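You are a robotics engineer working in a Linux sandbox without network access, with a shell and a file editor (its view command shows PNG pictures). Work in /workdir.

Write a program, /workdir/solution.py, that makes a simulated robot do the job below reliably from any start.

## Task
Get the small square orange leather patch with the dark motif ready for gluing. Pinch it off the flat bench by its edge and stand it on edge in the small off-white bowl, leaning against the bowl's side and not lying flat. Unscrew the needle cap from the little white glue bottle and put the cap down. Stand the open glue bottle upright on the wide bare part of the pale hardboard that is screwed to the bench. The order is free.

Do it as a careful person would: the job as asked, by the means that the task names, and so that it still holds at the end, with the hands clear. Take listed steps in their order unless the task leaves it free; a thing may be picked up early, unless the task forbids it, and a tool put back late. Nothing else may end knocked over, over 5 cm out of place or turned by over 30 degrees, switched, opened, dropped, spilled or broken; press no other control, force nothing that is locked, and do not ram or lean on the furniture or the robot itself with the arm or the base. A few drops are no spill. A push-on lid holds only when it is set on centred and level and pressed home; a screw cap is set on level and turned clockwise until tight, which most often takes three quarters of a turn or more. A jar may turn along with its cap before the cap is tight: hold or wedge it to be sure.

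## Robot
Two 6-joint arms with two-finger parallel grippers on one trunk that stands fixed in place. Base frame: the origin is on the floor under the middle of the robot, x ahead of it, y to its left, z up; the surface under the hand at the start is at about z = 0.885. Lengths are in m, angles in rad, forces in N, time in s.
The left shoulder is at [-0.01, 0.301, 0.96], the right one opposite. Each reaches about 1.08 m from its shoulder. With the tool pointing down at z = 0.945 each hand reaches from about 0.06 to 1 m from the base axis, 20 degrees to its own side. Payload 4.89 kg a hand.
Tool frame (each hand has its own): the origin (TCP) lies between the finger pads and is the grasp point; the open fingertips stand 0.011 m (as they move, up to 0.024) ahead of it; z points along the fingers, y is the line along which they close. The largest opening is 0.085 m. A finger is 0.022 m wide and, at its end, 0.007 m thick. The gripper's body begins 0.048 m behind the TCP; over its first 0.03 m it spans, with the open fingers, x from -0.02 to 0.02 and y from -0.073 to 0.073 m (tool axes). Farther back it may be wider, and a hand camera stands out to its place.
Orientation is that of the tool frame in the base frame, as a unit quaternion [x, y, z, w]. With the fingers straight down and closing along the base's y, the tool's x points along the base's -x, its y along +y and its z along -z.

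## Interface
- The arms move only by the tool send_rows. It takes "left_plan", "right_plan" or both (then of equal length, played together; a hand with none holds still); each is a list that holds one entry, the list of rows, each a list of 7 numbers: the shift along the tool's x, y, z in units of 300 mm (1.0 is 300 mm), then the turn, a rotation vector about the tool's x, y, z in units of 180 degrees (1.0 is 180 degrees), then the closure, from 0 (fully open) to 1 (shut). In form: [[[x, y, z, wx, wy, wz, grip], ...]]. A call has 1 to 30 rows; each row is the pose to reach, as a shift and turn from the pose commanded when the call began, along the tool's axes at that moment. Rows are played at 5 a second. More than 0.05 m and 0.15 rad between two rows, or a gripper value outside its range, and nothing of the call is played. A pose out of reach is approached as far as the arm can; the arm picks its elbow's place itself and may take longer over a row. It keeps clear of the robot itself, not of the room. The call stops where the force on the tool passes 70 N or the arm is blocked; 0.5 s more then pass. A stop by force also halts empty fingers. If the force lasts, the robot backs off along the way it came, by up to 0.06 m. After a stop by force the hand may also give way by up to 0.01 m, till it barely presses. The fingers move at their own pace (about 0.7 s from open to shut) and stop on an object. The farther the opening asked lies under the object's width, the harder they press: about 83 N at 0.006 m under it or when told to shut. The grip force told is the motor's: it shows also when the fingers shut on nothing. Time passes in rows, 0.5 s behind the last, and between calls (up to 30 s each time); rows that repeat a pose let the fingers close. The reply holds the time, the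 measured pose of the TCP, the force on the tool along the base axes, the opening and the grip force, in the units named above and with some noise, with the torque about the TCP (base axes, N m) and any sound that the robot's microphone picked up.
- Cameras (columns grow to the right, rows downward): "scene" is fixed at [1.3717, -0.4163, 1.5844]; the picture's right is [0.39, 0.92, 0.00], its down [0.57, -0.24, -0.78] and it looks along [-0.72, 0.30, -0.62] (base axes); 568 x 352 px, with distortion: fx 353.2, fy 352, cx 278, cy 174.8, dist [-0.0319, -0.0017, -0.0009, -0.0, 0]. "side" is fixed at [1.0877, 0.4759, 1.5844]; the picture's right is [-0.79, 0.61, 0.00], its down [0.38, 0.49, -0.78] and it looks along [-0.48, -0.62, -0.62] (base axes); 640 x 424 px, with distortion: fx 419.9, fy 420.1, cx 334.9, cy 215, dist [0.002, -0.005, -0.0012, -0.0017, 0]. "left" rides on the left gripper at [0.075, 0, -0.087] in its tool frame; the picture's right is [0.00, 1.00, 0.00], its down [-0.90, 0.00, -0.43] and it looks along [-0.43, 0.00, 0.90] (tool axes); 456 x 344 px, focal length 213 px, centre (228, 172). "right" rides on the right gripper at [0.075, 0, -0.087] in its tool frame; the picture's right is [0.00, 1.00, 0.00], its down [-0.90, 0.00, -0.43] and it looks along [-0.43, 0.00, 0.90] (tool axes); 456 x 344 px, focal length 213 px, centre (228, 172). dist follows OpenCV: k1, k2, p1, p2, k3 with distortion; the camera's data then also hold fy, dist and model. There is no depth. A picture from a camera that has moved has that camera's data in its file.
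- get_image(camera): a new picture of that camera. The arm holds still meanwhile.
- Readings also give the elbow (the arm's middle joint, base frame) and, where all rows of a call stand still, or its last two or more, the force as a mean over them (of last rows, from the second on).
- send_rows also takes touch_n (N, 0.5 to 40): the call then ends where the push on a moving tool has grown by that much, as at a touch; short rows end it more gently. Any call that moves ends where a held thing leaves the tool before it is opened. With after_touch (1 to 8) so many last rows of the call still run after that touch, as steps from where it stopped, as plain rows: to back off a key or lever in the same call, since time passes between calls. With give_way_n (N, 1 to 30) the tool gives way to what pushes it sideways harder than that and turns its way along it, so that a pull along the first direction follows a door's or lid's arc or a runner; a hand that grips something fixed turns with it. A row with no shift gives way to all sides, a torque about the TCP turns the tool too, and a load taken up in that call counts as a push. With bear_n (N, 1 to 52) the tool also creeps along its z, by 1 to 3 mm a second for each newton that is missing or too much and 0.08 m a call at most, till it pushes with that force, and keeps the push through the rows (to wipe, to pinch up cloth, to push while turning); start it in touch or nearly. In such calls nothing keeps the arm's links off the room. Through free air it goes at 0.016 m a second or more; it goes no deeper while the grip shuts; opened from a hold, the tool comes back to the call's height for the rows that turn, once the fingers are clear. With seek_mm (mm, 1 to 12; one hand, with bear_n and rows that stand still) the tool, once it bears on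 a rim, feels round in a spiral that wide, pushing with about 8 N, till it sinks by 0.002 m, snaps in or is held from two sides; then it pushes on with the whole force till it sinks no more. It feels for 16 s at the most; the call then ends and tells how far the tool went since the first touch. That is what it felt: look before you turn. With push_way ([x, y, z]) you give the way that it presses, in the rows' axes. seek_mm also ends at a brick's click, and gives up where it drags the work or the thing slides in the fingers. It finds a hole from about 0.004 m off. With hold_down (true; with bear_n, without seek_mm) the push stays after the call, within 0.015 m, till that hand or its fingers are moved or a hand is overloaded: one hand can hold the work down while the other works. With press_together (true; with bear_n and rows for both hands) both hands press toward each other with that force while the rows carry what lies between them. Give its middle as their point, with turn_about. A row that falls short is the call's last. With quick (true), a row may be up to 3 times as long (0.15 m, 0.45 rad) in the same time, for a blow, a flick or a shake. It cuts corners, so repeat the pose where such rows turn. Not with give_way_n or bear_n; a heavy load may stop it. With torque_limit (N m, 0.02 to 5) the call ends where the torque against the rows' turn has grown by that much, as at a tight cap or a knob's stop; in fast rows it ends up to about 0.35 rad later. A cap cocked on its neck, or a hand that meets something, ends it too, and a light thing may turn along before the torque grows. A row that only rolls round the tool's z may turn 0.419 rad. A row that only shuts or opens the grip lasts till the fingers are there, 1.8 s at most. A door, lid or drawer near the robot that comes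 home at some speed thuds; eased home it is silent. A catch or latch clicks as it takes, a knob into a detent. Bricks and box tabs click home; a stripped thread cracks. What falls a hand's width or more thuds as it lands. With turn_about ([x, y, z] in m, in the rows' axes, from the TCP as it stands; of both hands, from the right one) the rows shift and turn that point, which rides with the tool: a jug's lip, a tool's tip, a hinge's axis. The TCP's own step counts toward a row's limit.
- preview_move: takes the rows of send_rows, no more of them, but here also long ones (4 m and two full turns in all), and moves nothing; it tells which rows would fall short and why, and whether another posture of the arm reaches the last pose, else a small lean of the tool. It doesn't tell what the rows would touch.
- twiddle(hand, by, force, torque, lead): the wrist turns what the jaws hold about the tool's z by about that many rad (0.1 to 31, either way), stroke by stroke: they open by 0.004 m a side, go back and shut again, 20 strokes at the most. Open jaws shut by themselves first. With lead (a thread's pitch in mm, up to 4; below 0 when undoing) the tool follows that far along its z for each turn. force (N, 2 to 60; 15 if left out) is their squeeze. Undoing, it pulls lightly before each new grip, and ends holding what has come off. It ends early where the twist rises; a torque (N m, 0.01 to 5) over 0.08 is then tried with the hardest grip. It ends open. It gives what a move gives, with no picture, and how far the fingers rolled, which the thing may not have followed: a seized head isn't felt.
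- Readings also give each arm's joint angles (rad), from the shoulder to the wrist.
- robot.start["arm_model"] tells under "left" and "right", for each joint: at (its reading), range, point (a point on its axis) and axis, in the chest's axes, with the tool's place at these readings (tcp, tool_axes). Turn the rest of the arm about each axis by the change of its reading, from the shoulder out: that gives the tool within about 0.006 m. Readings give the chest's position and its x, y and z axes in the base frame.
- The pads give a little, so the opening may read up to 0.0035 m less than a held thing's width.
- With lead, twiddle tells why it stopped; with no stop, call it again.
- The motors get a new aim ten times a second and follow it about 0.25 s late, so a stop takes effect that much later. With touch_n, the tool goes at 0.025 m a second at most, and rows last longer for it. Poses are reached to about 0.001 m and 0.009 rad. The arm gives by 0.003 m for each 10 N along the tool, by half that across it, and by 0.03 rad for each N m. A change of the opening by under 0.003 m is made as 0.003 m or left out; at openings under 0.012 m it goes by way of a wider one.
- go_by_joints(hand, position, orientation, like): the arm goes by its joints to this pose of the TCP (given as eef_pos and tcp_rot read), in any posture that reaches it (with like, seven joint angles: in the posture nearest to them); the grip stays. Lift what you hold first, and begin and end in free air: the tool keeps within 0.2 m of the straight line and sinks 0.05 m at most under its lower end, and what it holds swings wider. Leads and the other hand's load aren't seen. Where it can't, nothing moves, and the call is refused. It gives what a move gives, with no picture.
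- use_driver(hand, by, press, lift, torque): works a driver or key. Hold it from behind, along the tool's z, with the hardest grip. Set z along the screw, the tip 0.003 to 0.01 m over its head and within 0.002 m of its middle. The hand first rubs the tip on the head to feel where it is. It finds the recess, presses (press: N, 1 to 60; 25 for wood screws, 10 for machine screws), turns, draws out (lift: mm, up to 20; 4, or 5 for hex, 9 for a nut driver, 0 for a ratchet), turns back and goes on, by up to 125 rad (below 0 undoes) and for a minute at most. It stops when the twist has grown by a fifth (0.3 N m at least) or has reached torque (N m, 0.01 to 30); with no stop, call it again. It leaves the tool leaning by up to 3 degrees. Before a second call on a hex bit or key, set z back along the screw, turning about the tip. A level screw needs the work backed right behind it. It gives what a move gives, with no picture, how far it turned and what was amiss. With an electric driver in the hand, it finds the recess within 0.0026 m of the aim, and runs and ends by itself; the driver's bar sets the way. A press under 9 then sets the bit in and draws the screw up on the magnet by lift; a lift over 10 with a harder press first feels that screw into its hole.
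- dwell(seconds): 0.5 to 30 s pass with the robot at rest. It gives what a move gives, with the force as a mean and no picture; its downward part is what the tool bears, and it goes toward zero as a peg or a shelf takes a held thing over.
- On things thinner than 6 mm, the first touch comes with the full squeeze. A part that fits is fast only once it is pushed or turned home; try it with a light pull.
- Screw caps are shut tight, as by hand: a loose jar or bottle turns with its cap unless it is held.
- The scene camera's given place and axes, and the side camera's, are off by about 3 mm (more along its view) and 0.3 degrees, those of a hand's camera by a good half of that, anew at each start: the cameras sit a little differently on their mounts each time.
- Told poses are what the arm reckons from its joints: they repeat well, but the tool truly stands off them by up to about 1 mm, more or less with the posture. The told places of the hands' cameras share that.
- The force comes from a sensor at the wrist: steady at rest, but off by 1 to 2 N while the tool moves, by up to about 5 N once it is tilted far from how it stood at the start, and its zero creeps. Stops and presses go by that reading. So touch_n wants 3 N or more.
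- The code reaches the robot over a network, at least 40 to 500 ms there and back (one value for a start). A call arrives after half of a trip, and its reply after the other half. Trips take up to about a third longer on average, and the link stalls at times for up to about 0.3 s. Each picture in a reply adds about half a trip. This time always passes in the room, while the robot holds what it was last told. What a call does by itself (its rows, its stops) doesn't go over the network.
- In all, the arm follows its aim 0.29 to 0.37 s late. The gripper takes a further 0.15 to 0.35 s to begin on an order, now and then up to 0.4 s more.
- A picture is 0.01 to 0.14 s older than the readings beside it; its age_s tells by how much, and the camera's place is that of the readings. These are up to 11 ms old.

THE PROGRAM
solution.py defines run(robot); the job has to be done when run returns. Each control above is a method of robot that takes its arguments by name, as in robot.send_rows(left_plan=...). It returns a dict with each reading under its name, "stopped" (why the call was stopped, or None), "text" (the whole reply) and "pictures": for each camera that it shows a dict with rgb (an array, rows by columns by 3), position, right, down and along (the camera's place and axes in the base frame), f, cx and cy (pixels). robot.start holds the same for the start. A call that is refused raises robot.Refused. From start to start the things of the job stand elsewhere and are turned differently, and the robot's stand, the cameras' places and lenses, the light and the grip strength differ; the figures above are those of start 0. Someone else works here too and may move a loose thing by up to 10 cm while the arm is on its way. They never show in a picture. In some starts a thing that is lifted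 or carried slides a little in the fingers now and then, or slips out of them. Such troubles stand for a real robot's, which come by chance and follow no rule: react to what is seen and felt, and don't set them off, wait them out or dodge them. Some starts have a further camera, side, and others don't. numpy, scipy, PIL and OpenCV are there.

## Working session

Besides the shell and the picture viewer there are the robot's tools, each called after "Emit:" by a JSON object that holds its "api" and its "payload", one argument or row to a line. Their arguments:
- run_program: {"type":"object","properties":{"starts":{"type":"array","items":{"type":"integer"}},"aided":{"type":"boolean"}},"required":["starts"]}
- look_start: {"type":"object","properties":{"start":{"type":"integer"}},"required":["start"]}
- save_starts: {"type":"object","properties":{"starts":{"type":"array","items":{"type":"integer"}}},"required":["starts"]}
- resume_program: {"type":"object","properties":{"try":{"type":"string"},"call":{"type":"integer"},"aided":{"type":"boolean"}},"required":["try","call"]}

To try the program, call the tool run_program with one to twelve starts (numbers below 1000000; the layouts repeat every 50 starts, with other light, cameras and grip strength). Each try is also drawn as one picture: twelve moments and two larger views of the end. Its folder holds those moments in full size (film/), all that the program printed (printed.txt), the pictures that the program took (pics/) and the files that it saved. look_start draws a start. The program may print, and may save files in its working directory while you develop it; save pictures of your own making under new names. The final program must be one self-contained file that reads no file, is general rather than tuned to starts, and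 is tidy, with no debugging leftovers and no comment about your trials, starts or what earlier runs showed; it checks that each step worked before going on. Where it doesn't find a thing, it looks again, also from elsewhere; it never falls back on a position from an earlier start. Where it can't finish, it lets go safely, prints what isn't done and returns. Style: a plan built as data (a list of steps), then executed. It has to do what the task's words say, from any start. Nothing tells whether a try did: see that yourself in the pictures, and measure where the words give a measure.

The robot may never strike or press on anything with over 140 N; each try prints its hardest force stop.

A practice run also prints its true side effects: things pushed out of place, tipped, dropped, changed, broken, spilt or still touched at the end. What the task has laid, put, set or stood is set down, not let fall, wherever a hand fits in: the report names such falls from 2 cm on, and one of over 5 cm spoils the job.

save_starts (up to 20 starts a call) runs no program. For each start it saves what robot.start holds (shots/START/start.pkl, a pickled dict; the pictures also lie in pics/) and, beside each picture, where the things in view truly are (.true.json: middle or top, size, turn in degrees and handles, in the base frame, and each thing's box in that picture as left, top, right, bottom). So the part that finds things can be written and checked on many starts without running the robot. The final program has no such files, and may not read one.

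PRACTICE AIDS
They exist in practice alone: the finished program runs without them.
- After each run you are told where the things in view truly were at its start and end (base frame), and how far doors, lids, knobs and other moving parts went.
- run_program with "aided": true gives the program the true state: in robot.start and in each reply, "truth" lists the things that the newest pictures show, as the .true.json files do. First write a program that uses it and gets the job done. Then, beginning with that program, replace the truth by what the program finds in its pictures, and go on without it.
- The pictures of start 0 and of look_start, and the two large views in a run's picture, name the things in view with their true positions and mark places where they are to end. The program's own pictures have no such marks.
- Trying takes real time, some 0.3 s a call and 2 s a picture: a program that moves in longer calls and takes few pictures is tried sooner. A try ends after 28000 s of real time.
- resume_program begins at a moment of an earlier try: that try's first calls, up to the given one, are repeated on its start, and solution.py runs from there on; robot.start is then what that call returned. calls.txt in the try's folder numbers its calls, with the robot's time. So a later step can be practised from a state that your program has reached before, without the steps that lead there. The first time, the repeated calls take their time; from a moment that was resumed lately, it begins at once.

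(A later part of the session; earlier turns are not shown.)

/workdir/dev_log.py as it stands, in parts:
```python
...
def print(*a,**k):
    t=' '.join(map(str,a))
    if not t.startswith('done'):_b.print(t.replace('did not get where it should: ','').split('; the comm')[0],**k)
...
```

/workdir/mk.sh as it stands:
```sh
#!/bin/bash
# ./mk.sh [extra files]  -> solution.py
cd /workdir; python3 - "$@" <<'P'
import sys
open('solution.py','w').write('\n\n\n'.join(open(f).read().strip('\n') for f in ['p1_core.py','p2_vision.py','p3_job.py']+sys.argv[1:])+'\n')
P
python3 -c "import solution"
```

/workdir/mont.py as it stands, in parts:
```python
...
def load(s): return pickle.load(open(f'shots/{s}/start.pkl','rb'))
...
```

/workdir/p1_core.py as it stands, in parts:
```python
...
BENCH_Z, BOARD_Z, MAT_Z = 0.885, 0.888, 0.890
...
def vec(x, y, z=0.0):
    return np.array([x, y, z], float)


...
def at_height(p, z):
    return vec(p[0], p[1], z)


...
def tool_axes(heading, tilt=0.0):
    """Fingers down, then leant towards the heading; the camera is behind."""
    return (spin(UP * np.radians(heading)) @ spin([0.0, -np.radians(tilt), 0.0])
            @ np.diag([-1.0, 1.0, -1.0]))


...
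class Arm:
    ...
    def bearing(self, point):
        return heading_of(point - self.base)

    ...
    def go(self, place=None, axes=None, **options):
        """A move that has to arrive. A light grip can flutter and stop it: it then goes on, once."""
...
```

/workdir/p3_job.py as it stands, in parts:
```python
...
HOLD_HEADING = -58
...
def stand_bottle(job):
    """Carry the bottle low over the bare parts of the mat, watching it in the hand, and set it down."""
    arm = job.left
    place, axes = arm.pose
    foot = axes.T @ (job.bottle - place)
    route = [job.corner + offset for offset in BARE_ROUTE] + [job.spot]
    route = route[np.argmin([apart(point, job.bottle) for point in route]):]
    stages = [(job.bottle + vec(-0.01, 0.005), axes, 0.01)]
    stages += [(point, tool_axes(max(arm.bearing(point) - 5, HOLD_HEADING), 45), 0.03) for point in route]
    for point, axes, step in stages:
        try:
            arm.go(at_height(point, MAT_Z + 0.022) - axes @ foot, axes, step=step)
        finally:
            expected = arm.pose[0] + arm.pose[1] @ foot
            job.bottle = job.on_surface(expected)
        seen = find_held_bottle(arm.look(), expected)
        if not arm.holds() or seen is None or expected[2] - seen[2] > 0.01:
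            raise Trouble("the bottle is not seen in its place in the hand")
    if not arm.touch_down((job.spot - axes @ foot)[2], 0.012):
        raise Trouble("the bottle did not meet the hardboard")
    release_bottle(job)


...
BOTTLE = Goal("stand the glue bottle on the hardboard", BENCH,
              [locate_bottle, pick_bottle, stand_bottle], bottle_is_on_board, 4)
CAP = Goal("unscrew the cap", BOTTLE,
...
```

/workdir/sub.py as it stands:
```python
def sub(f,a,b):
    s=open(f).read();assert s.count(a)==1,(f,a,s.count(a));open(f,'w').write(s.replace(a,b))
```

Emit:
{"api": "run_program", "payload": {
  "starts": [160,207,221,223,226,227,228,231,235,237,238,239]
}}

```text
start 160: the program ran to its end; ended at 365 s after 189 calls; force stops 0; side effects: none; picture: runs/046_start160/film.png
truly, at the start (base frame, m): square leather patch middle [0.443, -0.194, 0.886], turned 176.0 degrees; dye dish middle [0.457, -0.451, 0.903], turned -62.0 degrees; glue bottle middle [0.988, 0.141, 0.923], turned -90.0 degrees; bare hardboard top [0.76, -0.375, 0.888], turned -90.0 degrees; lever punch ram middle [0.76, -0.625, 1.066], slid to -0.0 (shut 0.0, open 0.036); lever punch lever middle [0.788, -0.679, 1.221], turned to -0.0 degrees (shut 0.0, open 90.0); rosette tooling stamp middle [0.725, -0.506, 0.893], turned -90.0 degrees
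truly, at the end (base frame, m): square leather patch middle [0.482, -0.461, 0.912], turned 92.0 degrees; dye dish middle [0.46, -0.453, 0.903], turned -61.0 degrees; glue bottle middle [0.691, -0.337, 0.921], turned -126.0 degrees; bare hardboard top [0.76, -0.375, 0.888], turned -90.0 degrees; lever punch ram middle [0.76, -0.625, 1.066], slid to -0.0 (shut 0.0, open 0.036); lever punch lever middle [0.788, -0.679, 1.221], turned to -0.0 degrees (shut 0.0, open 90.0)
truly, parts that move: lever punch ram slides from 0 (shut) to 36 (open) mm: -0 at the start, -0 to -0 on the way, -0 at the end; lever punch lever turns from 0 (shut) to 90 (open) degrees: -0 at the start, -0 to -0 on the way, -0 at the end; sanding drum turns from 0 (shut) to 360 (open) degrees: 0 at the start, 0 to 0 on the way, 0 at the end; gauge lift key slides from 0 (shut) to 16 (open) mm: -0 at the start, -0 to -0 on the way, -0 at the end; gauge foot slides from 0 (shut) to 16 (open) mm: -0 at the start, -0 to -0 on the way, -0 at the end
lean 74  lean 74

start 207: the program ran to its end; ended at 381 s after 187 calls; force stops 0; side effects: none; picture: runs/046_start207/film.png
truly, at the start (base frame, m): square leather patch middle [0.352, 0.118, 0.886], turned 2.0 degrees; dye dish middle [0.381, -0.46, 0.903], turned -108.0 degrees; glue bottle middle [0.888, 0.141, 0.923], turned -90.0 degrees; bare hardboard top [0.66, -0.375, 0.888], turned -90.0 degrees; rounded leather panel middle [0.646, 0.242, 0.896], turned -85.0 degrees; rounded leather panel middle [0.647, 0.247, 0.894], turned -83.0 degrees; rounded leather panel middle [0.636, 0.256, 0.893], turned -86.0 degrees; rounded leather panel middle [0.63, 0.263, 0.891], turned -89.0 degrees; leather pocket strip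 middle [0.653, 0.084, 0.89], turned -86.0 degrees; leather pocket strip middle [0.656, 0.075, 0.892], turned -90.0 degrees; leather pocket strip middle [0.667, 0.062, 0.895], turned -98.0 degrees; leather pocket strip middle [0.665, 0.063, 0.894], turned -98.0 degrees; rotary tool switch middle [0.591, 0.401, 0.918], slid to 0.0 (shut 0.0, open 0.007); rotary tool middle [0.626, 0.397, 0.9], turned -6.0 degrees; grid mat middle [0.729, 0.05, 0.889], turned -90.0 degrees; sanding drum middle [0.726, 0.385, 0.9], turned to 0.0 degrees (shut 0.0, open 360.0)
truly, at the end (base frame, m): square leather patch middle [0.377, -0.487, 0.913], turned -173.0 degrees; dye dish middle [0.381, -0.462, 0.903], turned -109.0 degrees; glue bottle middle [0.59, -0.341, 0.921], turned -128.0 degrees; bare hardboard top [0.66, -0.375, 0.888], turned -90.0 degrees; lever punch ram middle [0.66, -0.625, 1.066], slid to -0.0 (shut 0.0, open 0.036); lever punch lever middle [0.688, -0.679, 1.221], turned to -0.0 degrees (shut 0.0, open 90.0); rosette tooling stamp middle [0.625, -0.506, 0.893], turned -90.0 degrees; rotary tool middle [0.626, 0.397, 0.9], turned -6.0 degrees; needle cap middle [0.668, -0.339, 0.908], turned -128.0 degrees; rounded leather panel middle [0.63, 0.263, 0.891], turned -89.0 degrees; rounded leather panel middle [0.636, 0.256, 0.893], turned -86.0 degrees; rounded leather panel middle [0.647, 0.247, 0.894], turned -83.0 degrees; rounded leather panel middle [0.646, 0.242, 0.896], turned -85.0 degrees; sanding drum middle [0.726, 0.385, 0.9], turned to 0.0 degrees (shut 0.0, open 360.0)
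truly, parts that move: rotary tool switch slides from 0 (shut) to 7 (open) mm: 0 at the start, 0 to 0 on the way, 0 at the end; sanding drum turns from 0 (shut) to 360 (open) degrees: 0 at the start, 0 to 0 on the way, 0 at the end; lever punch ram slides from 0 (shut) to 36 (open) mm: -0 at the start, -0 to -0 on the way, -0 at the end; lever punch lever turns from 0 (shut) to 90 (open) degrees: -0 at the start, -0 to -0 on the way, -0 at the end
lean 76  lean 75

start 221: the program ran to its end; ended at 424 s after 191 calls; force stops 0; side effects: none; picture: runs/046_start221/film.png
truly, at the start (base frame, m): square leather patch middle [0.398, 0.197, 0.886], turned 56.0 degrees; dye dish middle [0.323, -0.406, 0.903], turned 88.0 degrees; glue bottle middle [0.938, 0.191, 0.923], turned -90.0 degrees; bare hardboard top [0.71, -0.325, 0.888], turned -90.0 degrees; leather pocket strip middle [0.703, 0.134, 0.89], turned -86.0 degrees; leather pocket strip middle [0.706, 0.125, 0.892], turned -90.0 degrees; leather pocket strip middle [0.715, 0.113, 0.894], turned -98.0 degrees; leather pocket strip middle [0.717, 0.112, 0.895], turned -98.0 degrees; rounded leather panel middle [0.696, 0.292, 0.896], turned -85.0 degrees; rounded leather panel middle [0.697, 0.297, 0.894], turned -83.0 degrees; rounded leather panel middle [0.686, 0.306, 0.893], turned -86.0 degrees; rounded leather panel middle [0.68, 0.313, 0.891], turned -89.0 degrees; rosette tooling stamp middle [0.675, -0.456, 0.893], turned -90.0 degrees; lever punch ram middle [0.71, -0.575, 1.066], slid to -0.0 (shut 0.0, open 0.036); grid mat middle [0.779, 0.1, 0.889], turned -90.0 degrees; camouflage wallet blank middle [0.728, -0.054, 0.892], turned -104.0 degrees
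truly, at the end (base frame, m): square leather patch middle [0.302, -0.423, 0.912], turned -29.0 degrees; dye dish middle [0.321, -0.408, 0.903], turned 86.0 degrees; glue bottle middle [0.639, -0.29, 0.921], turned -128.0 degrees; bare hardboard top [0.71, -0.325, 0.888], turned -90.0 degrees; lever punch ram middle [0.71, -0.575, 1.066], slid to -0.0 (shut 0.0, open 0.036); rotary tool switch middle [0.641, 0.451, 0.918], slid to 0.0 (shut 0.0, open 0.007); lever punch lever middle [0.738, -0.629, 1.221], turned to -0.0 degrees (shut 0.0, open 90.0); rotary tool middle [0.676, 0.447, 0.9], turned -6.0 degrees; rosette tooling stamp middle [0.675, -0.456, 0.893], turned -90.0 degrees; rounded leather panel middle [0.68, 0.313, 0.891], turned -89.0 degrees; rounded leather panel middle [0.686, 0.306, 0.893], turned -86.0 degrees
truly, parts that move: lever punch ram slides from 0 (shut) to 36 (open) mm: -0 at the start, -0 to -0 on the way, -0 at the end; rotary tool switch slides from 0 (shut) to 7 (open) mm: 0 at the start, 0 to 0 on the way, 0 at the end; lever punch lever turns from 0 (shut) to 90 (open) degrees: -0 at the start, -0 to -0 on the way, -0 at the end; sanding drum turns from 0 (shut) to 360 (open) degrees: 0 at the start, 0 to 0 on the way, 0 at the end
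lean 74  lean 74

start 223: the program ran to its end; ended at 416 s after 216 calls; force stops 0; side effects: none; picture: runs/046_start223/film.png
truly, at the start (base frame, m): square leather patch middle [0.28, 0.017, 0.886], turned -92.0 degrees; dye dish middle [0.341, -0.476, 0.903], turned -175.0 degrees; glue bottle middle [0.938, 0.091, 0.923], turned -90.0 degrees; bare hardboard top [0.71, -0.425, 0.888], turned -90.0 degrees; lever punch ram middle [0.71, -0.675, 1.066], slid to -0.0 (shut 0.0, open 0.036); rosette tooling stamp middle [0.675, -0.556, 0.893], turned -90.0 degrees; lever punch lever middle [0.738, -0.729, 1.221], turned to -0.0 degrees (shut 0.0, open 90.0); rounded leather panel middle [0.695, 0.192, 0.896], turned -85.0 degrees; rounded leather panel middle [0.686, 0.206, 0.893], turned -86.0 degrees; rounded leather panel middle [0.68, 0.213, 0.891], turned -89.0 degrees; leather pocket strip middle [0.703, 0.034, 0.89], turned -86.0 degrees; rounded leather panel middle [0.697, 0.197, 0.894], turned -83.0 degrees; leather pocket strip middle [0.706, 0.025, 0.892], turned -90.0 degrees; sandpaper piece middle [0.855, -0.512, 0.888], its own corners [[0.827, -0.504, 0.888], [0.849, -0.543, 0.888], [0.883, -0.518, 0.888], [0.861, -0.482, 0.888]], 100% lying open; leather pocket strip middle [0.715, 0.013, 0.894], turned -98.0 degrees; leather pocket strip middle [0.717, 0.013, 0.895], turned -98.0 degrees
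truly, at the end (base frame, m): square leather patch middle [0.328, -0.501, 0.913], turned 165.0 degrees; dye dish middle [0.339, -0.48, 0.903], turned -176.0 degrees; glue bottle middle [0.636, -0.387, 0.921], turned -94.0 degrees; bare hardboard top [0.71, -0.425, 0.888], turned -90.0 degrees; lever punch ram middle [0.71, -0.675, 1.066], slid to -0.0 (shut 0.0, open 0.036); rosette tooling stamp middle [0.675, -0.556, 0.893], turned -90.0 degrees; rotary tool middle [0.676, 0.347, 0.9], turned -6.0 degrees; lever punch lever middle [0.738, -0.729, 1.221], turned to -0.0 degrees (shut 0.0, open 90.0); needle cap middle [0.718, -0.386, 0.908], turned -125.0 degrees
truly, parts that move: lever punch ram slides from 0 (shut) to 36 (open) mm: -0 at the start, -0 to -0 on the way, -0 at the end; lever punch lever turns from 0 (shut) to 90 (open) degrees: -0 at the start, -0 to -0 on the way, -0 at the end; sanding drum turns from 0 (shut) to 360 (open) degrees: 0 at the start, 0 to 0 on the way, 0 at the end
pinch_patch: the right hand stopped in row 8 (right hand): the held thing left the tool
lean 76  lean 76

start 226: the program ran to its end; ended at 399 s after 191 calls; force stops 0; side effects: none; picture: runs/046_start226/film.png
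truly, at the start (base frame, m): square leather patch middle [0.466, 0.083, 0.886], turned -104.0 degrees; dye dish middle [0.329, -0.332, 0.903], turned 129.0 degrees; glue bottle middle [0.938, 0.241, 0.923], turned -90.0 degrees; bare hardboard top [0.71, -0.275, 0.888], turned -90.0 degrees; leather pocket strip middle [0.704, 0.184, 0.89], turned -86.0 degrees; leather pocket strip middle [0.706, 0.175, 0.892], turned -90.0 degrees; leather pocket strip middle [0.715, 0.163, 0.894], turned -98.0 degrees; leather pocket strip middle [0.717, 0.162, 0.895], turned -98.0 degrees; rounded leather panel middle [0.696, 0.342, 0.896], turned -85.0 degrees; rounded leather panel middle [0.686, 0.356, 0.893], turned -86.0 degrees; rounded leather panel middle [0.697, 0.347, 0.894], turned -83.0 degrees; rounded leather panel middle [0.68, 0.363, 0.891], turned -89.0 degrees; grid mat middle [0.779, 0.15, 0.889], turned -90.0 degrees; rotary tool switch middle [0.641, 0.501, 0.918], slid to 0.0 (shut 0.0, open 0.007); lever punch ram middle [0.71, -0.525, 1.066], slid to -0.0 (shut 0.0, open 0.036); lever punch lever middle [0.738, -0.579, 1.221], turned to -0.0 degrees (shut 0.0, open 90.0)
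truly, at the end (base frame, m): square leather patch middle [0.325, -0.36, 0.913], turned -172.0 degrees; dye dish middle [0.328, -0.336, 0.903], turned 128.0 degrees; glue bottle middle [0.639, -0.243, 0.921], turned -127.0 degrees; bare hardboard top [0.71, -0.275, 0.888], turned -90.0 degrees; lever punch ram middle [0.71, -0.525, 1.066], slid to -0.0 (shut 0.0, open 0.036); lever punch lever middle [0.738, -0.579, 1.221], turned to -0.0 degrees (shut 0.0, open 90.0); rotary tool middle [0.676, 0.497, 0.9], turned -6.0 degrees; rosette tooling stamp middle [0.675, -0.406, 0.893], turned -90.0 degrees; gauge lift key middle [0.647, -0.745, 1.003], slid to -0.0 (shut 0.0, open 0.016); rounded leather panel middle [0.68, 0.363, 0.891], turned -89.0 degrees; rounded leather panel middle [0.686, 0.356, 0.893], turned -86.0 degrees; rounded leather panel middle [0.696, 0.342, 0.896], turned -85.0 degrees; rounded leather panel middle [0.697, 0.347, 0.894], turned -83.0 degrees
truly, parts that move: rotary tool switch slides from 0 (shut) to 7 (open) mm: 0 at the start, 0 to 0 on the way, 0 at the end; lever punch ram slides from 0 (shut) to 36 (open) mm: -0 at the start, -0 to -0 on the way, -0 at the end; lever punch lever turns from 0 (shut) to 90 (open) degrees: -0 at the start, -0 to -0 on the way, -0 at the end; gauge lift key slides from 0 (shut) to 16 (open) mm: -0 at the start, -0 to -0 on the way, -0 at the end; sanding drum turns from 0 (shut) to 360 (open) degrees: 0 at the start, 0 to 0 on the way, 0 at the end; second drawer slides from 0 (shut) to 475 (open) mm: 0 at the start, 0 to 0 on the way, 0 at the end
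lean 75  lean 74

start 227: the program ran to its end; ended at 397 s after 192 calls; force stops 0; side effects: none; picture: runs/046_start227/film.png
truly, at the start (base frame, m): square leather patch middle [0.401, -0.09, 0.886], turned -179.0 degrees; dye dish middle [0.512, -0.374, 0.903], turned 112.0 degrees; glue bottle middle [0.988, 0.091, 0.923], turned -90.0 degrees; bare hardboard top [0.76, -0.425, 0.888], turned -90.0 degrees; lever punch ram middle [0.76, -0.675, 1.066], slid to -0.0 (shut 0.0, open 0.036); rosette tooling stamp middle [0.725, -0.556, 0.893], turned -90.0 degrees; lever punch lever middle [0.788, -0.729, 1.221], turned to -0.0 degrees (shut 0.0, open 90.0); sandpaper piece middle [0.905, -0.512, 0.888], its own corners [[0.877, -0.504, 0.888], [0.899, -0.543, 0.888], [0.933, -0.518, 0.888], [0.911, -0.482, 0.888]], 100% lying open; camouflage wallet blank middle [0.778, -0.154, 0.892], turned -104.0 degrees; luggage tag blank middle [0.705, -0.815, 0.887], turned -80.0 degrees
truly, at the end (base frame, m): square leather patch middle [0.538, -0.374, 0.912], turned 110.0 degrees; dye dish middle [0.514, -0.374, 0.903], turned 111.0 degrees; glue bottle middle [0.691, -0.393, 0.921], turned -129.0 degrees; bare hardboard top [0.76, -0.425, 0.888], turned -90.0 degrees; lever punch ram middle [0.76, -0.675, 1.066], slid to -0.0 (shut 0.0, open 0.036)
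truly, parts that move: lever punch ram slides from 0 (shut) to 36 (open) mm: -0 at the start, -0 to -0 on the way, -0 at the end; lever punch lever turns from 0 (shut) to 90 (open) degrees: -0 at the start, -0 to -0 on the way, -0 at the end; sanding drum turns from 0 (shut) to 360 (open) degrees: 0 at the start, 0 to 0 on the way, 0 at the end
lean 73  lean 73

start 228: the program ran to its end; ended at 475 s after 215 calls; force stops 0; side effects: none; picture: runs/046_start228/film.png
truly, at the start (base frame, m): square leather patch middle [0.464, -0.15, 0.886], turned 4.0 degrees; dye dish middle [0.457, -0.338, 0.903], turned 105.0 degrees; glue bottle middle [0.988, 0.141, 0.923], turned -90.0 degrees; bare hardboard top [0.76, -0.375, 0.888], turned -90.0 degrees; leather pocket strip middle [0.753, 0.084, 0.89], turned -86.0 degrees; leather pocket strip middle [0.756, 0.075, 0.892], turned -90.0 degrees; leather pocket strip middle [0.765, 0.063, 0.894], turned -98.0 degrees; camouflage wallet blank middle [0.778, -0.104, 0.892], turned -104.0 degrees; leather pocket strip middle [0.767, 0.062, 0.895], turned -98.0 degrees; rounded leather panel middle [0.746, 0.242, 0.896], turned -85.0 degrees; rounded leather panel middle [0.736, 0.256, 0.893], turned -86.0 degrees; rounded leather panel middle [0.73, 0.263, 0.891], turned -89.0 degrees; rounded leather panel middle [0.747, 0.247, 0.894], turned -83.0 degrees; rosette tooling stamp middle [0.725, -0.506, 0.893], turned -90.0 degrees
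truly, at the end (base frame, m): square leather patch middle [0.472, -0.362, 0.913], turned -135.0 degrees; dye dish middle [0.459, -0.341, 0.903], turned 107.0 degrees; glue bottle middle [0.69, -0.339, 0.921], turned -128.0 degrees; bare hardboard top [0.76, -0.375, 0.888], turned -90.0 degrees; lever punch ram middle [0.76, -0.625, 1.066], slid to -0.0 (shut 0.0, open 0.036); lever punch lever middle [0.788, -0.679, 1.221], turned to -0.0 degrees (shut 0.0, open 90.0)
truly, parts that move: lever punch ram slides from 0 (shut) to 36 (open) mm: -0 at the start, -0 to -0 on the way, -0 at the end; lever punch lever turns from 0 (shut) to 90 (open) degrees: -0 at the start, -0 to -0 on the way, -0 at the end; sanding drum turns from 0 (shut) to 360 (open) degrees: 0 at the start, 0 to 0 on the way, 0 at the end; top drawer slides from 0 (shut) to 475 (open) mm: 0 at the start, 0 to 0 on the way, 0 at the end
pinch_patch: the right hand stopped in row 4 (right hand): the held thing left the tool
lean 77  lean 76

start 231: the program ran to its end; ended at 562 s after 261 calls; force stops 0; side effects: none; picture: runs/046_start231/film.png
truly, at the start (base frame, m): square leather patch middle [0.43, 0.144, 0.886], turned -114.0 degrees; dye dish middle [0.346, -0.34, 0.903], turned 160.0 degrees; glue bottle middle [0.938, 0.191, 0.923], turned -90.0 degrees; bare hardboard top [0.71, -0.325, 0.888], turned -90.0 degrees; leather pocket strip middle [0.703, 0.134, 0.89], turned -86.0 degrees; leather pocket strip middle [0.706, 0.125, 0.892], turned -90.0 degrees; leather pocket strip middle [0.715, 0.113, 0.894], turned -98.0 degrees; leather pocket strip middle [0.717, 0.112, 0.895], turned -98.0 degrees; rounded leather panel middle [0.696, 0.292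, 0.896], turned -85.0 degrees; rounded leather panel middle [0.686, 0.306, 0.893], turned -86.0 degrees; rounded leather panel middle [0.697, 0.297, 0.894], turned -83.0 degrees; rounded leather panel middle [0.68, 0.313, 0.891], turned -89.0 degrees; grid mat middle [0.779, 0.1, 0.889], turned -90.0 degrees; rotary tool switch middle [0.641, 0.451, 0.918], slid to 0.0 (shut 0.0, open 0.007); camouflage wallet blank middle [0.728, -0.054, 0.892], turned -104.0 degrees; rotary tool middle [0.676, 0.447, 0.9], turned -6.0 degrees
truly, at the end (base frame, m): square leather patch middle [0.342, -0.365, 0.913], turned -175.0 degrees; dye dish middle [0.346, -0.341, 0.903], turned 160.0 degrees; glue bottle middle [0.639, -0.29, 0.921], turned -125.0 degrees; bare hardboard top [0.71, -0.325, 0.888], turned -90.0 degrees; lever punch ram middle [0.71, -0.575, 1.066], slid to -0.0 (shut 0.0, open 0.036); lever punch lever middle [0.738, -0.629, 1.221], turned to -0.0 degrees (shut 0.0, open 90.0); rosette tooling stamp middle [0.675, -0.456, 0.893], turned -90.0 degrees; rotary tool middle [0.676, 0.447, 0.9], turned -6.0 degrees; rounded leather panel middle [0.68, 0.313, 0.891], turned -89.0 degrees; rounded leather panel middle [0.686, 0.306, 0.893], turned -86.0 degrees
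truly, parts that move: rotary tool switch slides from 0 (shut) to 7 (open) mm: 0 at the start, 0 to 0 on the way, 0 at the end; lever punch ram slides from 0 (shut) to 36 (open) mm: -0 at the start, -0 to -0 on the way, -0 at the end; lever punch lever turns from 0 (shut) to 90 (open) degrees: -0 at the start, -0 to -0 on the way, -0 at the end; sanding drum turns from 0 (shut) to 360 (open) degrees: 0 at the start, 0 to 0 on the way, 0 at the end
stand_bottle: the left hand stopped in row 7 (left hand): the held thing left the tool
pinch_patch: the fingers did not catch the patch's edges
lean 77  lean 76

start 235: the program ran to its end; ended at 412 s after 225 calls; force stops 0; side effects: none; picture: runs/046_start235/film.png
truly, at the start (base frame, m): square leather patch middle [0.408, 0.06, 0.886], turned 131.0 degrees; dye dish middle [0.43, -0.072, 0.903], turned 1.0 degrees; glue bottle middle [0.988, 0.091, 0.923], turned -90.0 degrees; bare hardboard top [0.76, -0.425, 0.888], turned -90.0 degrees; rotary tool switch middle [0.691, 0.351, 0.918], slid to 0.0 (shut 0.0, open 0.007); rounded leather panel middle [0.73, 0.213, 0.891], turned -89.0 degrees; rounded leather panel middle [0.736, 0.206, 0.893], turned -86.0 degrees; rounded leather panel middle [0.745, 0.192, 0.896], turned -85.0 degrees; rounded leather panel middle [0.747, 0.197, 0.894], turned -83.0 degrees; rotary tool middle [0.726, 0.347, 0.9], turned -6.0 degrees; leather pocket strip middle [0.753, 0.034, 0.89], turned -86.0 degrees; leather pocket strip middle [0.756, 0.025, 0.892], turned -90.0 degrees; leather pocket strip middle [0.765, 0.013, 0.894], turned -98.0 degrees; leather pocket strip middle [0.767, 0.012, 0.895], turned -98.0 degrees; sanding drum middle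 [0.826, 0.335, 0.9], turned to 0.0 degrees (shut 0.0, open 360.0); camouflage wallet blank middle [0.778, -0.154, 0.892], turned -104.0 degrees
truly, at the end (base frame, m): square leather patch middle [0.451, -0.089, 0.912], turned 73.0 degrees; dye dish middle [0.433, -0.073, 0.903], turned 0.0 degrees; glue bottle middle [0.687, -0.392, 0.921], turned -128.0 degrees; bare hardboard top [0.76, -0.425, 0.888], turned -90.0 degrees; rotary tool switch middle [0.691, 0.351, 0.918], slid to 0.0 (shut 0.0, open 0.007); lever punch ram middle [0.76, -0.675, 1.066], slid to -0.0 (shut 0.0, open 0.036)
truly, parts that move: rotary tool switch slides from 0 (shut) to 7 (open) mm: 0 at the start, 0 to 0 on the way, 0 at the end; sanding drum turns from 0 (shut) to 360 (open) degrees: 0 at the start, 0 to 0 on the way, 0 at the end; lever punch ram slides from 0 (shut) to 36 (open) mm: -0 at the start, -0 to -0 on the way, -0 at the end; lever punch lever turns from 0 (shut) to 90 (open) degrees: -0 at the start, -0 to -0 on the way, -0 at the end
stand_bottle: the bottle is not seen in its place in the hand
lean 71  lean 73

start 237: the program ran to its end; ended at 391 s after 182 calls; force stops 0; side effects: none; picture: runs/046_start237/film.png
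truly, at the start (base frame, m): square leather patch middle [0.323, -0.031, 0.886], turned 122.0 degrees; dye dish middle [0.314, -0.346, 0.903], turned 162.0 degrees; glue bottle middle [0.888, 0.141, 0.923], turned -90.0 degrees; bare hardboard top [0.66, -0.375, 0.888], turned -90.0 degrees; lever punch ram middle [0.66, -0.625, 1.066], slid to -0.0 (shut 0.0, open 0.036); rosette tooling stamp middle [0.625, -0.506, 0.893], turned -90.0 degrees; lever punch lever middle [0.688, -0.679, 1.221], turned to -0.0 degrees (shut 0.0, open 90.0); leather pocket strip middle [0.653, 0.084, 0.89], turned -86.0 degrees; leather pocket strip middle [0.656, 0.075, 0.892], turned -90.0 degrees; leather pocket strip middle [0.665, 0.063, 0.894], turned -98.0 degrees; leather pocket strip middle [0.667, 0.062, 0.895], turned -98.0 degrees; rounded leather panel middle [0.646, 0.242, 0.896], turned -85.0 degrees; rounded leather panel middle [0.636, 0.256, 0.893], turned -86.0 degrees; rounded leather panel middle [0.647, 0.247, 0.894], turned -83.0 degrees; rounded leather panel middle [0.63, 0.263, 0.891], turned -89.0 degrees; sandpaper piece middle [0.805, -0.462, 0.888], its own corners [[0.777, -0.454, 0.888], [0.799, -0.493, 0.888], [0.833, -0.468, 0.888], [0.811, -0.432, 0.888]], 100% lying open
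truly, at the end (base frame, m): square leather patch middle [0.308, -0.372, 0.913], turned 10.0 degrees; dye dish middle [0.313, -0.349, 0.903], turned 163.0 degrees; glue bottle middle [0.589, -0.345, 0.921], turned -128.0 degrees; bare hardboard top [0.66, -0.375, 0.888], turned -90.0 degrees; lever punch ram middle [0.66, -0.625, 1.066], slid to -0.0 (shut 0.0, open 0.036); rotary tool switch middle [0.591, 0.401, 0.918], slid to 0.0 (shut 0.0, open 0.007); lever punch lever middle [0.688, -0.679, 1.221], turned to -0.0 degrees (shut 0.0, open 90.0); rosette tooling stamp middle [0.625, -0.506, 0.893], turned -90.0 degrees; rotary tool middle [0.626, 0.397, 0.9], turned -6.0 degrees; needle cap middle [0.668, -0.339, 0.908], turned -126.0 degrees; rounded leather panel middle [0.63, 0.263, 0.891], turned -89.0 degrees; rounded leather panel middle [0.636, 0.256, 0.893], turned -86.0 degrees; rounded leather panel middle [0.647, 0.247, 0.894], turned -83.0 degrees; rounded leather panel middle [0.646, 0.242, 0.896], turned -85.0 degrees; sanding drum middle [0.726, 0.385, 0.9], turned to 0.0 degrees (shut 0.0, open 360.0)
truly, parts that move: lever punch ram slides from 0 (shut) to 36 (open) mm: -0 at the start, -0 to -0 on the way, -0 at the end; lever punch lever turns from 0 (shut) to 90 (open) degrees: -0 at the start, -0 to -0 on the way, -0 at the end; rotary tool switch slides from 0 (shut) to 7 (open) mm: 0 at the start, 0 to 0 on the way, 0 at the end; sanding drum turns from 0 (shut) to 360 (open) degrees: 0 at the start, 0 to 0 on the way, 0 at the end
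lean 73  lean 73

start 238: the program ran to its end; ended at 353 s after 181 calls; force stops 0; side effects: none; picture: runs/046_start238/film.png
truly, at the start (base frame, m): square leather patch middle [0.323, -0.109, 0.886], turned -117.0 degrees; dye dish middle [0.349, -0.218, 0.903], turned 112.0 degrees; glue bottle middle [0.938, 0.141, 0.923], turned -90.0 degrees; bare hardboard top [0.71, -0.375, 0.888], turned -90.0 degrees; rounded leather panel middle [0.696, 0.242, 0.896], turned -85.0 degrees; rounded leather panel middle [0.686, 0.256, 0.893], turned -86.0 degrees; rounded leather panel middle [0.68, 0.263, 0.891], turned -89.0 degrees; rounded leather panel middle [0.697, 0.247, 0.894], turned -83.0 degrees; rotary tool switch middle [0.641, 0.401, 0.918], slid to 0.0 (shut 0.0, open 0.007); leather pocket strip middle [0.703, 0.084, 0.89], turned -86.0 degrees; leather pocket strip middle [0.706, 0.075, 0.892], turned -90.0 degrees; leather pocket strip middle [0.715, 0.063, 0.894], turned -98.0 degrees; leather pocket strip middle [0.717, 0.062, 0.895], turned -98.0 degrees; rotary tool middle [0.676, 0.397, 0.9], turned -6.0 degrees; grid mat middle [0.779, 0.05, 0.889], turned -90.0 degrees; camouflage wallet blank middle [0.728, -0.104, 0.892], turned -104.0 degrees
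truly, at the end (base frame, m): square leather patch middle [0.345, -0.19, 0.912], turned -151.0 degrees; dye dish middle [0.349, -0.214, 0.903], turned 112.0 degrees; glue bottle middle [0.638, -0.343, 0.921], turned -129.0 degrees; bare hardboard top [0.71, -0.375, 0.888], turned -90.0 degrees; lever punch ram middle [0.71, -0.625, 1.066], slid to -0.0 (shut 0.0, open 0.036); lever punch lever middle [0.738, -0.679, 1.221], turned to -0.0 degrees (shut 0.0, open 90.0); rosette tooling stamp middle [0.675, -0.506, 0.893], turned -90.0 degrees; rotary tool middle [0.676, 0.397, 0.9], turned -6.0 degrees
truly, parts that move: rotary tool switch slides from 0 (shut) to 7 (open) mm: 0 at the start, 0 to 0 on the way, 0 at the end; lever punch ram slides from 0 (shut) to 36 (open) mm: -0 at the start, -0 to -0 on the way, -0 at the end; lever punch lever turns from 0 (shut) to 90 (open) degrees: -0 at the start, -0 to -0 on the way, -0 at the end; sanding drum turns from 0 (shut) to 360 (open) degrees: 0 at the start, 0 to 0 on the way, 0 at the end
lean 76  lean 75

start 239: the program ran to its end; ended at 380 s after 192 calls; force stops 0; side effects: none; picture: runs/046_start239/film.png
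truly, at the start (base frame, m): square leather patch middle [0.45, 0.077, 0.886], turned 107.0 degrees; dye dish middle [0.302, -0.015, 0.903], turned 145.0 degrees; glue bottle middle [0.938, 0.191, 0.923], turned -90.0 degrees; bare hardboard top [0.71, -0.325, 0.888], turned -90.0 degrees; rounded leather panel middle [0.696, 0.292, 0.896], turned -85.0 degrees; rounded leather panel middle [0.68, 0.313, 0.891], turned -89.0 degrees; rounded leather panel middle [0.686, 0.306, 0.893], turned -86.0 degrees; rounded leather panel middle [0.697, 0.297, 0.894], turned -83.0 degrees; leather pocket strip middle [0.703, 0.134, 0.89], turned -86.0 degrees; leather pocket strip middle [0.706, 0.125, 0.892], turned -90.0 degrees; leather pocket strip middle [0.715, 0.113, 0.894], turned -98.0 degrees; leather pocket strip middle [0.717, 0.112, 0.895], turned -98.0 degrees; rotary tool middle [0.676, 0.447, 0.9], turned -6.0 degrees; grid mat middle [0.779, 0.1, 0.889], turned -90.0 degrees; sanding drum middle [0.776, 0.435, 0.9], turned to 0.0 degrees (shut 0.0, open 360.0)
truly, at the end (base frame, m): square leather patch middle [0.323, -0.033, 0.913], turned 69.0 degrees; dye dish middle [0.305, -0.017, 0.903], turned 144.0 degrees; glue bottle middle [0.639, -0.291, 0.921], turned -129.0 degrees; bare hardboard top [0.71, -0.325, 0.888], turned -90.0 degrees; lever punch ram middle [0.71, -0.575, 1.066], slid to -0.0 (shut 0.0, open 0.036); lever punch lever middle [0.738, -0.629, 1.221], turned to -0.0 degrees (shut 0.0, open 90.0); rosette tooling stamp middle [0.675, -0.456, 0.893], turned -90.0 degrees; rotary tool middle [0.676, 0.447, 0.9], turned -6.0 degrees; rounded leather panel middle [0.68, 0.313, 0.891], turned -89.0 degrees; rounded leather panel middle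 [0.686, 0.306, 0.893], turned -86.0 degrees
truly, parts that move: sanding drum turns from 0 (shut) to 360 (open) degrees: 0 at the start, 0 to 0 on the way, 0 at the end; lever punch ram slides from 0 (shut) to 36 (open) mm: -0 at the start, -0 to -0 on the way, -0 at the end; lever punch lever turns from 0 (shut) to 90 (open) degrees: -0 at the start, -0 to -0 on the way, -0 at the end
lean 74  lean 75
```

```bash
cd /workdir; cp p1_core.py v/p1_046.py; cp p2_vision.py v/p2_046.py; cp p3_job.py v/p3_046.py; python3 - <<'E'
import json
def show(r,cond,before,after):
    M=json.load(open(f'runs/{r}/moves.json'))
    for i,m in enumerate(M):
        if m[1]=='let_go' and M[i-1][1]!='let_go':
            print(r)
            for x in M[i-before:i+after]:print('  ',x[0],x[1][:8],(x[5] or '')[11:45],[round(v,3) for v in x[6]],x[7],x[8],x[9][2])
for r in('046_start231','046_start235','046_start223','046_start228'):show(r,None,4,1)
L=json.load(open('runs/046_start231/log.json'))
print([(round(l['t']),f[0][5:11],f[1] and [round(v,3) for v in f[1]]) for l in L if l['t']<130 and l['via'][0] in('stand_bottle','locate_bottle') for f in l['found']])
L=json.load(open('runs/046_start235/log.json'))
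print([(round(l['t']),f[0][5:11],f[1] and [round(v,3) for v in f[1]]) for l in L if l['t']<100 and l['via'][0] in('stand_bottle',) for f in l['found']])
E
```

```text
046_start231
   70.5 grip_bot  [0.929, 0.194, 0.937] 0.0291 14.8 2.4
   72.0 grip_bot  [0.929, 0.194, 0.937] 0.0291 14.4 2.7
   74.3 stand_bo  [0.919, 0.199, 0.959] 0.0291 14.3 1.6
   76.7 stand_bo row 7 (left hand): the held thing  [0.83, 0.213, 0.959] 0.026 0.1 1.7
   78.3 let_go  [0.83, 0.213, 0.959] 0.042 0.1 1.9
046_start231
   412.9 pinch_pa row 11 (right hand): the force on  [0.437, 0.12, 0.906] 0.0504 0.1 -2.7
   414.2 pinch_pa  [0.437, 0.12, 0.906] 0.0504 0.0 -1.0
   416.6 pinch_pa  [0.438, 0.12, 0.907] 0.042 66.0 1.5
   418.8 pinch_pa row 1 (right hand): the held thing [0.438, 0.12, 0.907] 0.0504 0.0 -3.9
   420.1 let_go  [0.439, 0.12, 0.907] 0.0536 0.0 -4.2
046_start235
   50.4 grip_bot  [0.979, 0.094, 0.937] 0.0295 19.7 1.1
   52.4 stand_bo  [0.969, 0.1, 0.959] 0.0293 14.5 -0.6
   54.8 stand_bo  [0.88, 0.112, 0.959] 0.0293 14.4 -0.4
   57.6 stand_bo  [0.75, 0.114, 0.96] 0.0293 14.9 0.1
   60.4 let_go row 11 (left hand): the force on t [0.75, 0.114, 0.946] 0.0293 14.8 1.5
046_start223
   284.0 pinch_pa  [0.296, -0.005, 0.906] 0.0502 0.0 4.2
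   285.5 pinch_pa  [0.297, -0.005, 0.907] 0.0419 17.1 7.6
   286.8 pinch_pa  [0.297, -0.005, 0.907] 0.0419 16.6 7.8
   288.9 pinch_pa row 8 (right hand): the held thing [0.297, -0.004, 0.923] 0.0399 0.0 0.1
   290.2 let_go  [0.297, -0.004, 0.923] 0.0535 0.1 0.3
046_start228
   328.6 pinch_pa  [0.483, -0.131, 0.906] 0.0502 0.2 5.9
   330.9 pinch_pa  [0.483, -0.131, 0.907] 0.0419 65.6 8.0
   332.6 pinch_pa  [0.483, -0.131, 0.907] 0.0419 60.1 9.2
   334.1 pinch_pa row 4 (right hand): the held thing [0.482, -0.132, 0.913] 0.0409 0.2 1.9
   335.6 let_go  [0.482, -0.132, 0.913] 0.0535 0.0 2.0
[(54, 'bottle', [0.937, 0.19, 0.89]), (74, 'held_b', [0.925, 0.197, 0.91]), (119, 'bottle', [0.865, 0.205, 0.89])]
[(52, 'held_b', [0.978, 0.095, 0.902]), (55, 'held_b', [0.887, 0.108, 0.903]), (58, 'held_b', [0.758, 0.109, 0.903])]
```

```bash
cd /workdir && python3 - <<'E'
from sub import sub
sub('p3_job.py','''    """Carry the bottle low over the bare parts of the mat, watching it in the hand, and set it down."""
''','''    """Carry the bottle low and slowly over the bare parts of the mat, watching it in the hand, and set it down."""
''')
sub('p3_job.py','''    stages = [(job.bottle + vec(-0.01, 0.005), axes, 0.01)]
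    stages += [(point, tool_axes(max(arm.bearing(point) - 5, HOLD_HEADING), 45), 0.03) for point in route]
    for point, axes, step in stages:
        try:
            arm.go(at_height(point, MAT_Z + 0.022) - axes @ foot, axes, step=step)
''','''    stages = [(job.bottle + vec(-0.01, 0.005), axes)]
    stages += [(point, tool_axes(max(arm.bearing(point) - 5, HOLD_HEADING), 45)) for point in route]
    for point, axes in stages:
        try:
            arm.go(at_height(point, MAT_Z + 0.022) - axes @ foot, axes, step=0.008)
''')
sub('p3_job.py','bottle_is_on_board, 4)','bottle_is_on_board, 5)')
E
./mk.sh dev_log.py
```

```text
(no output)
```

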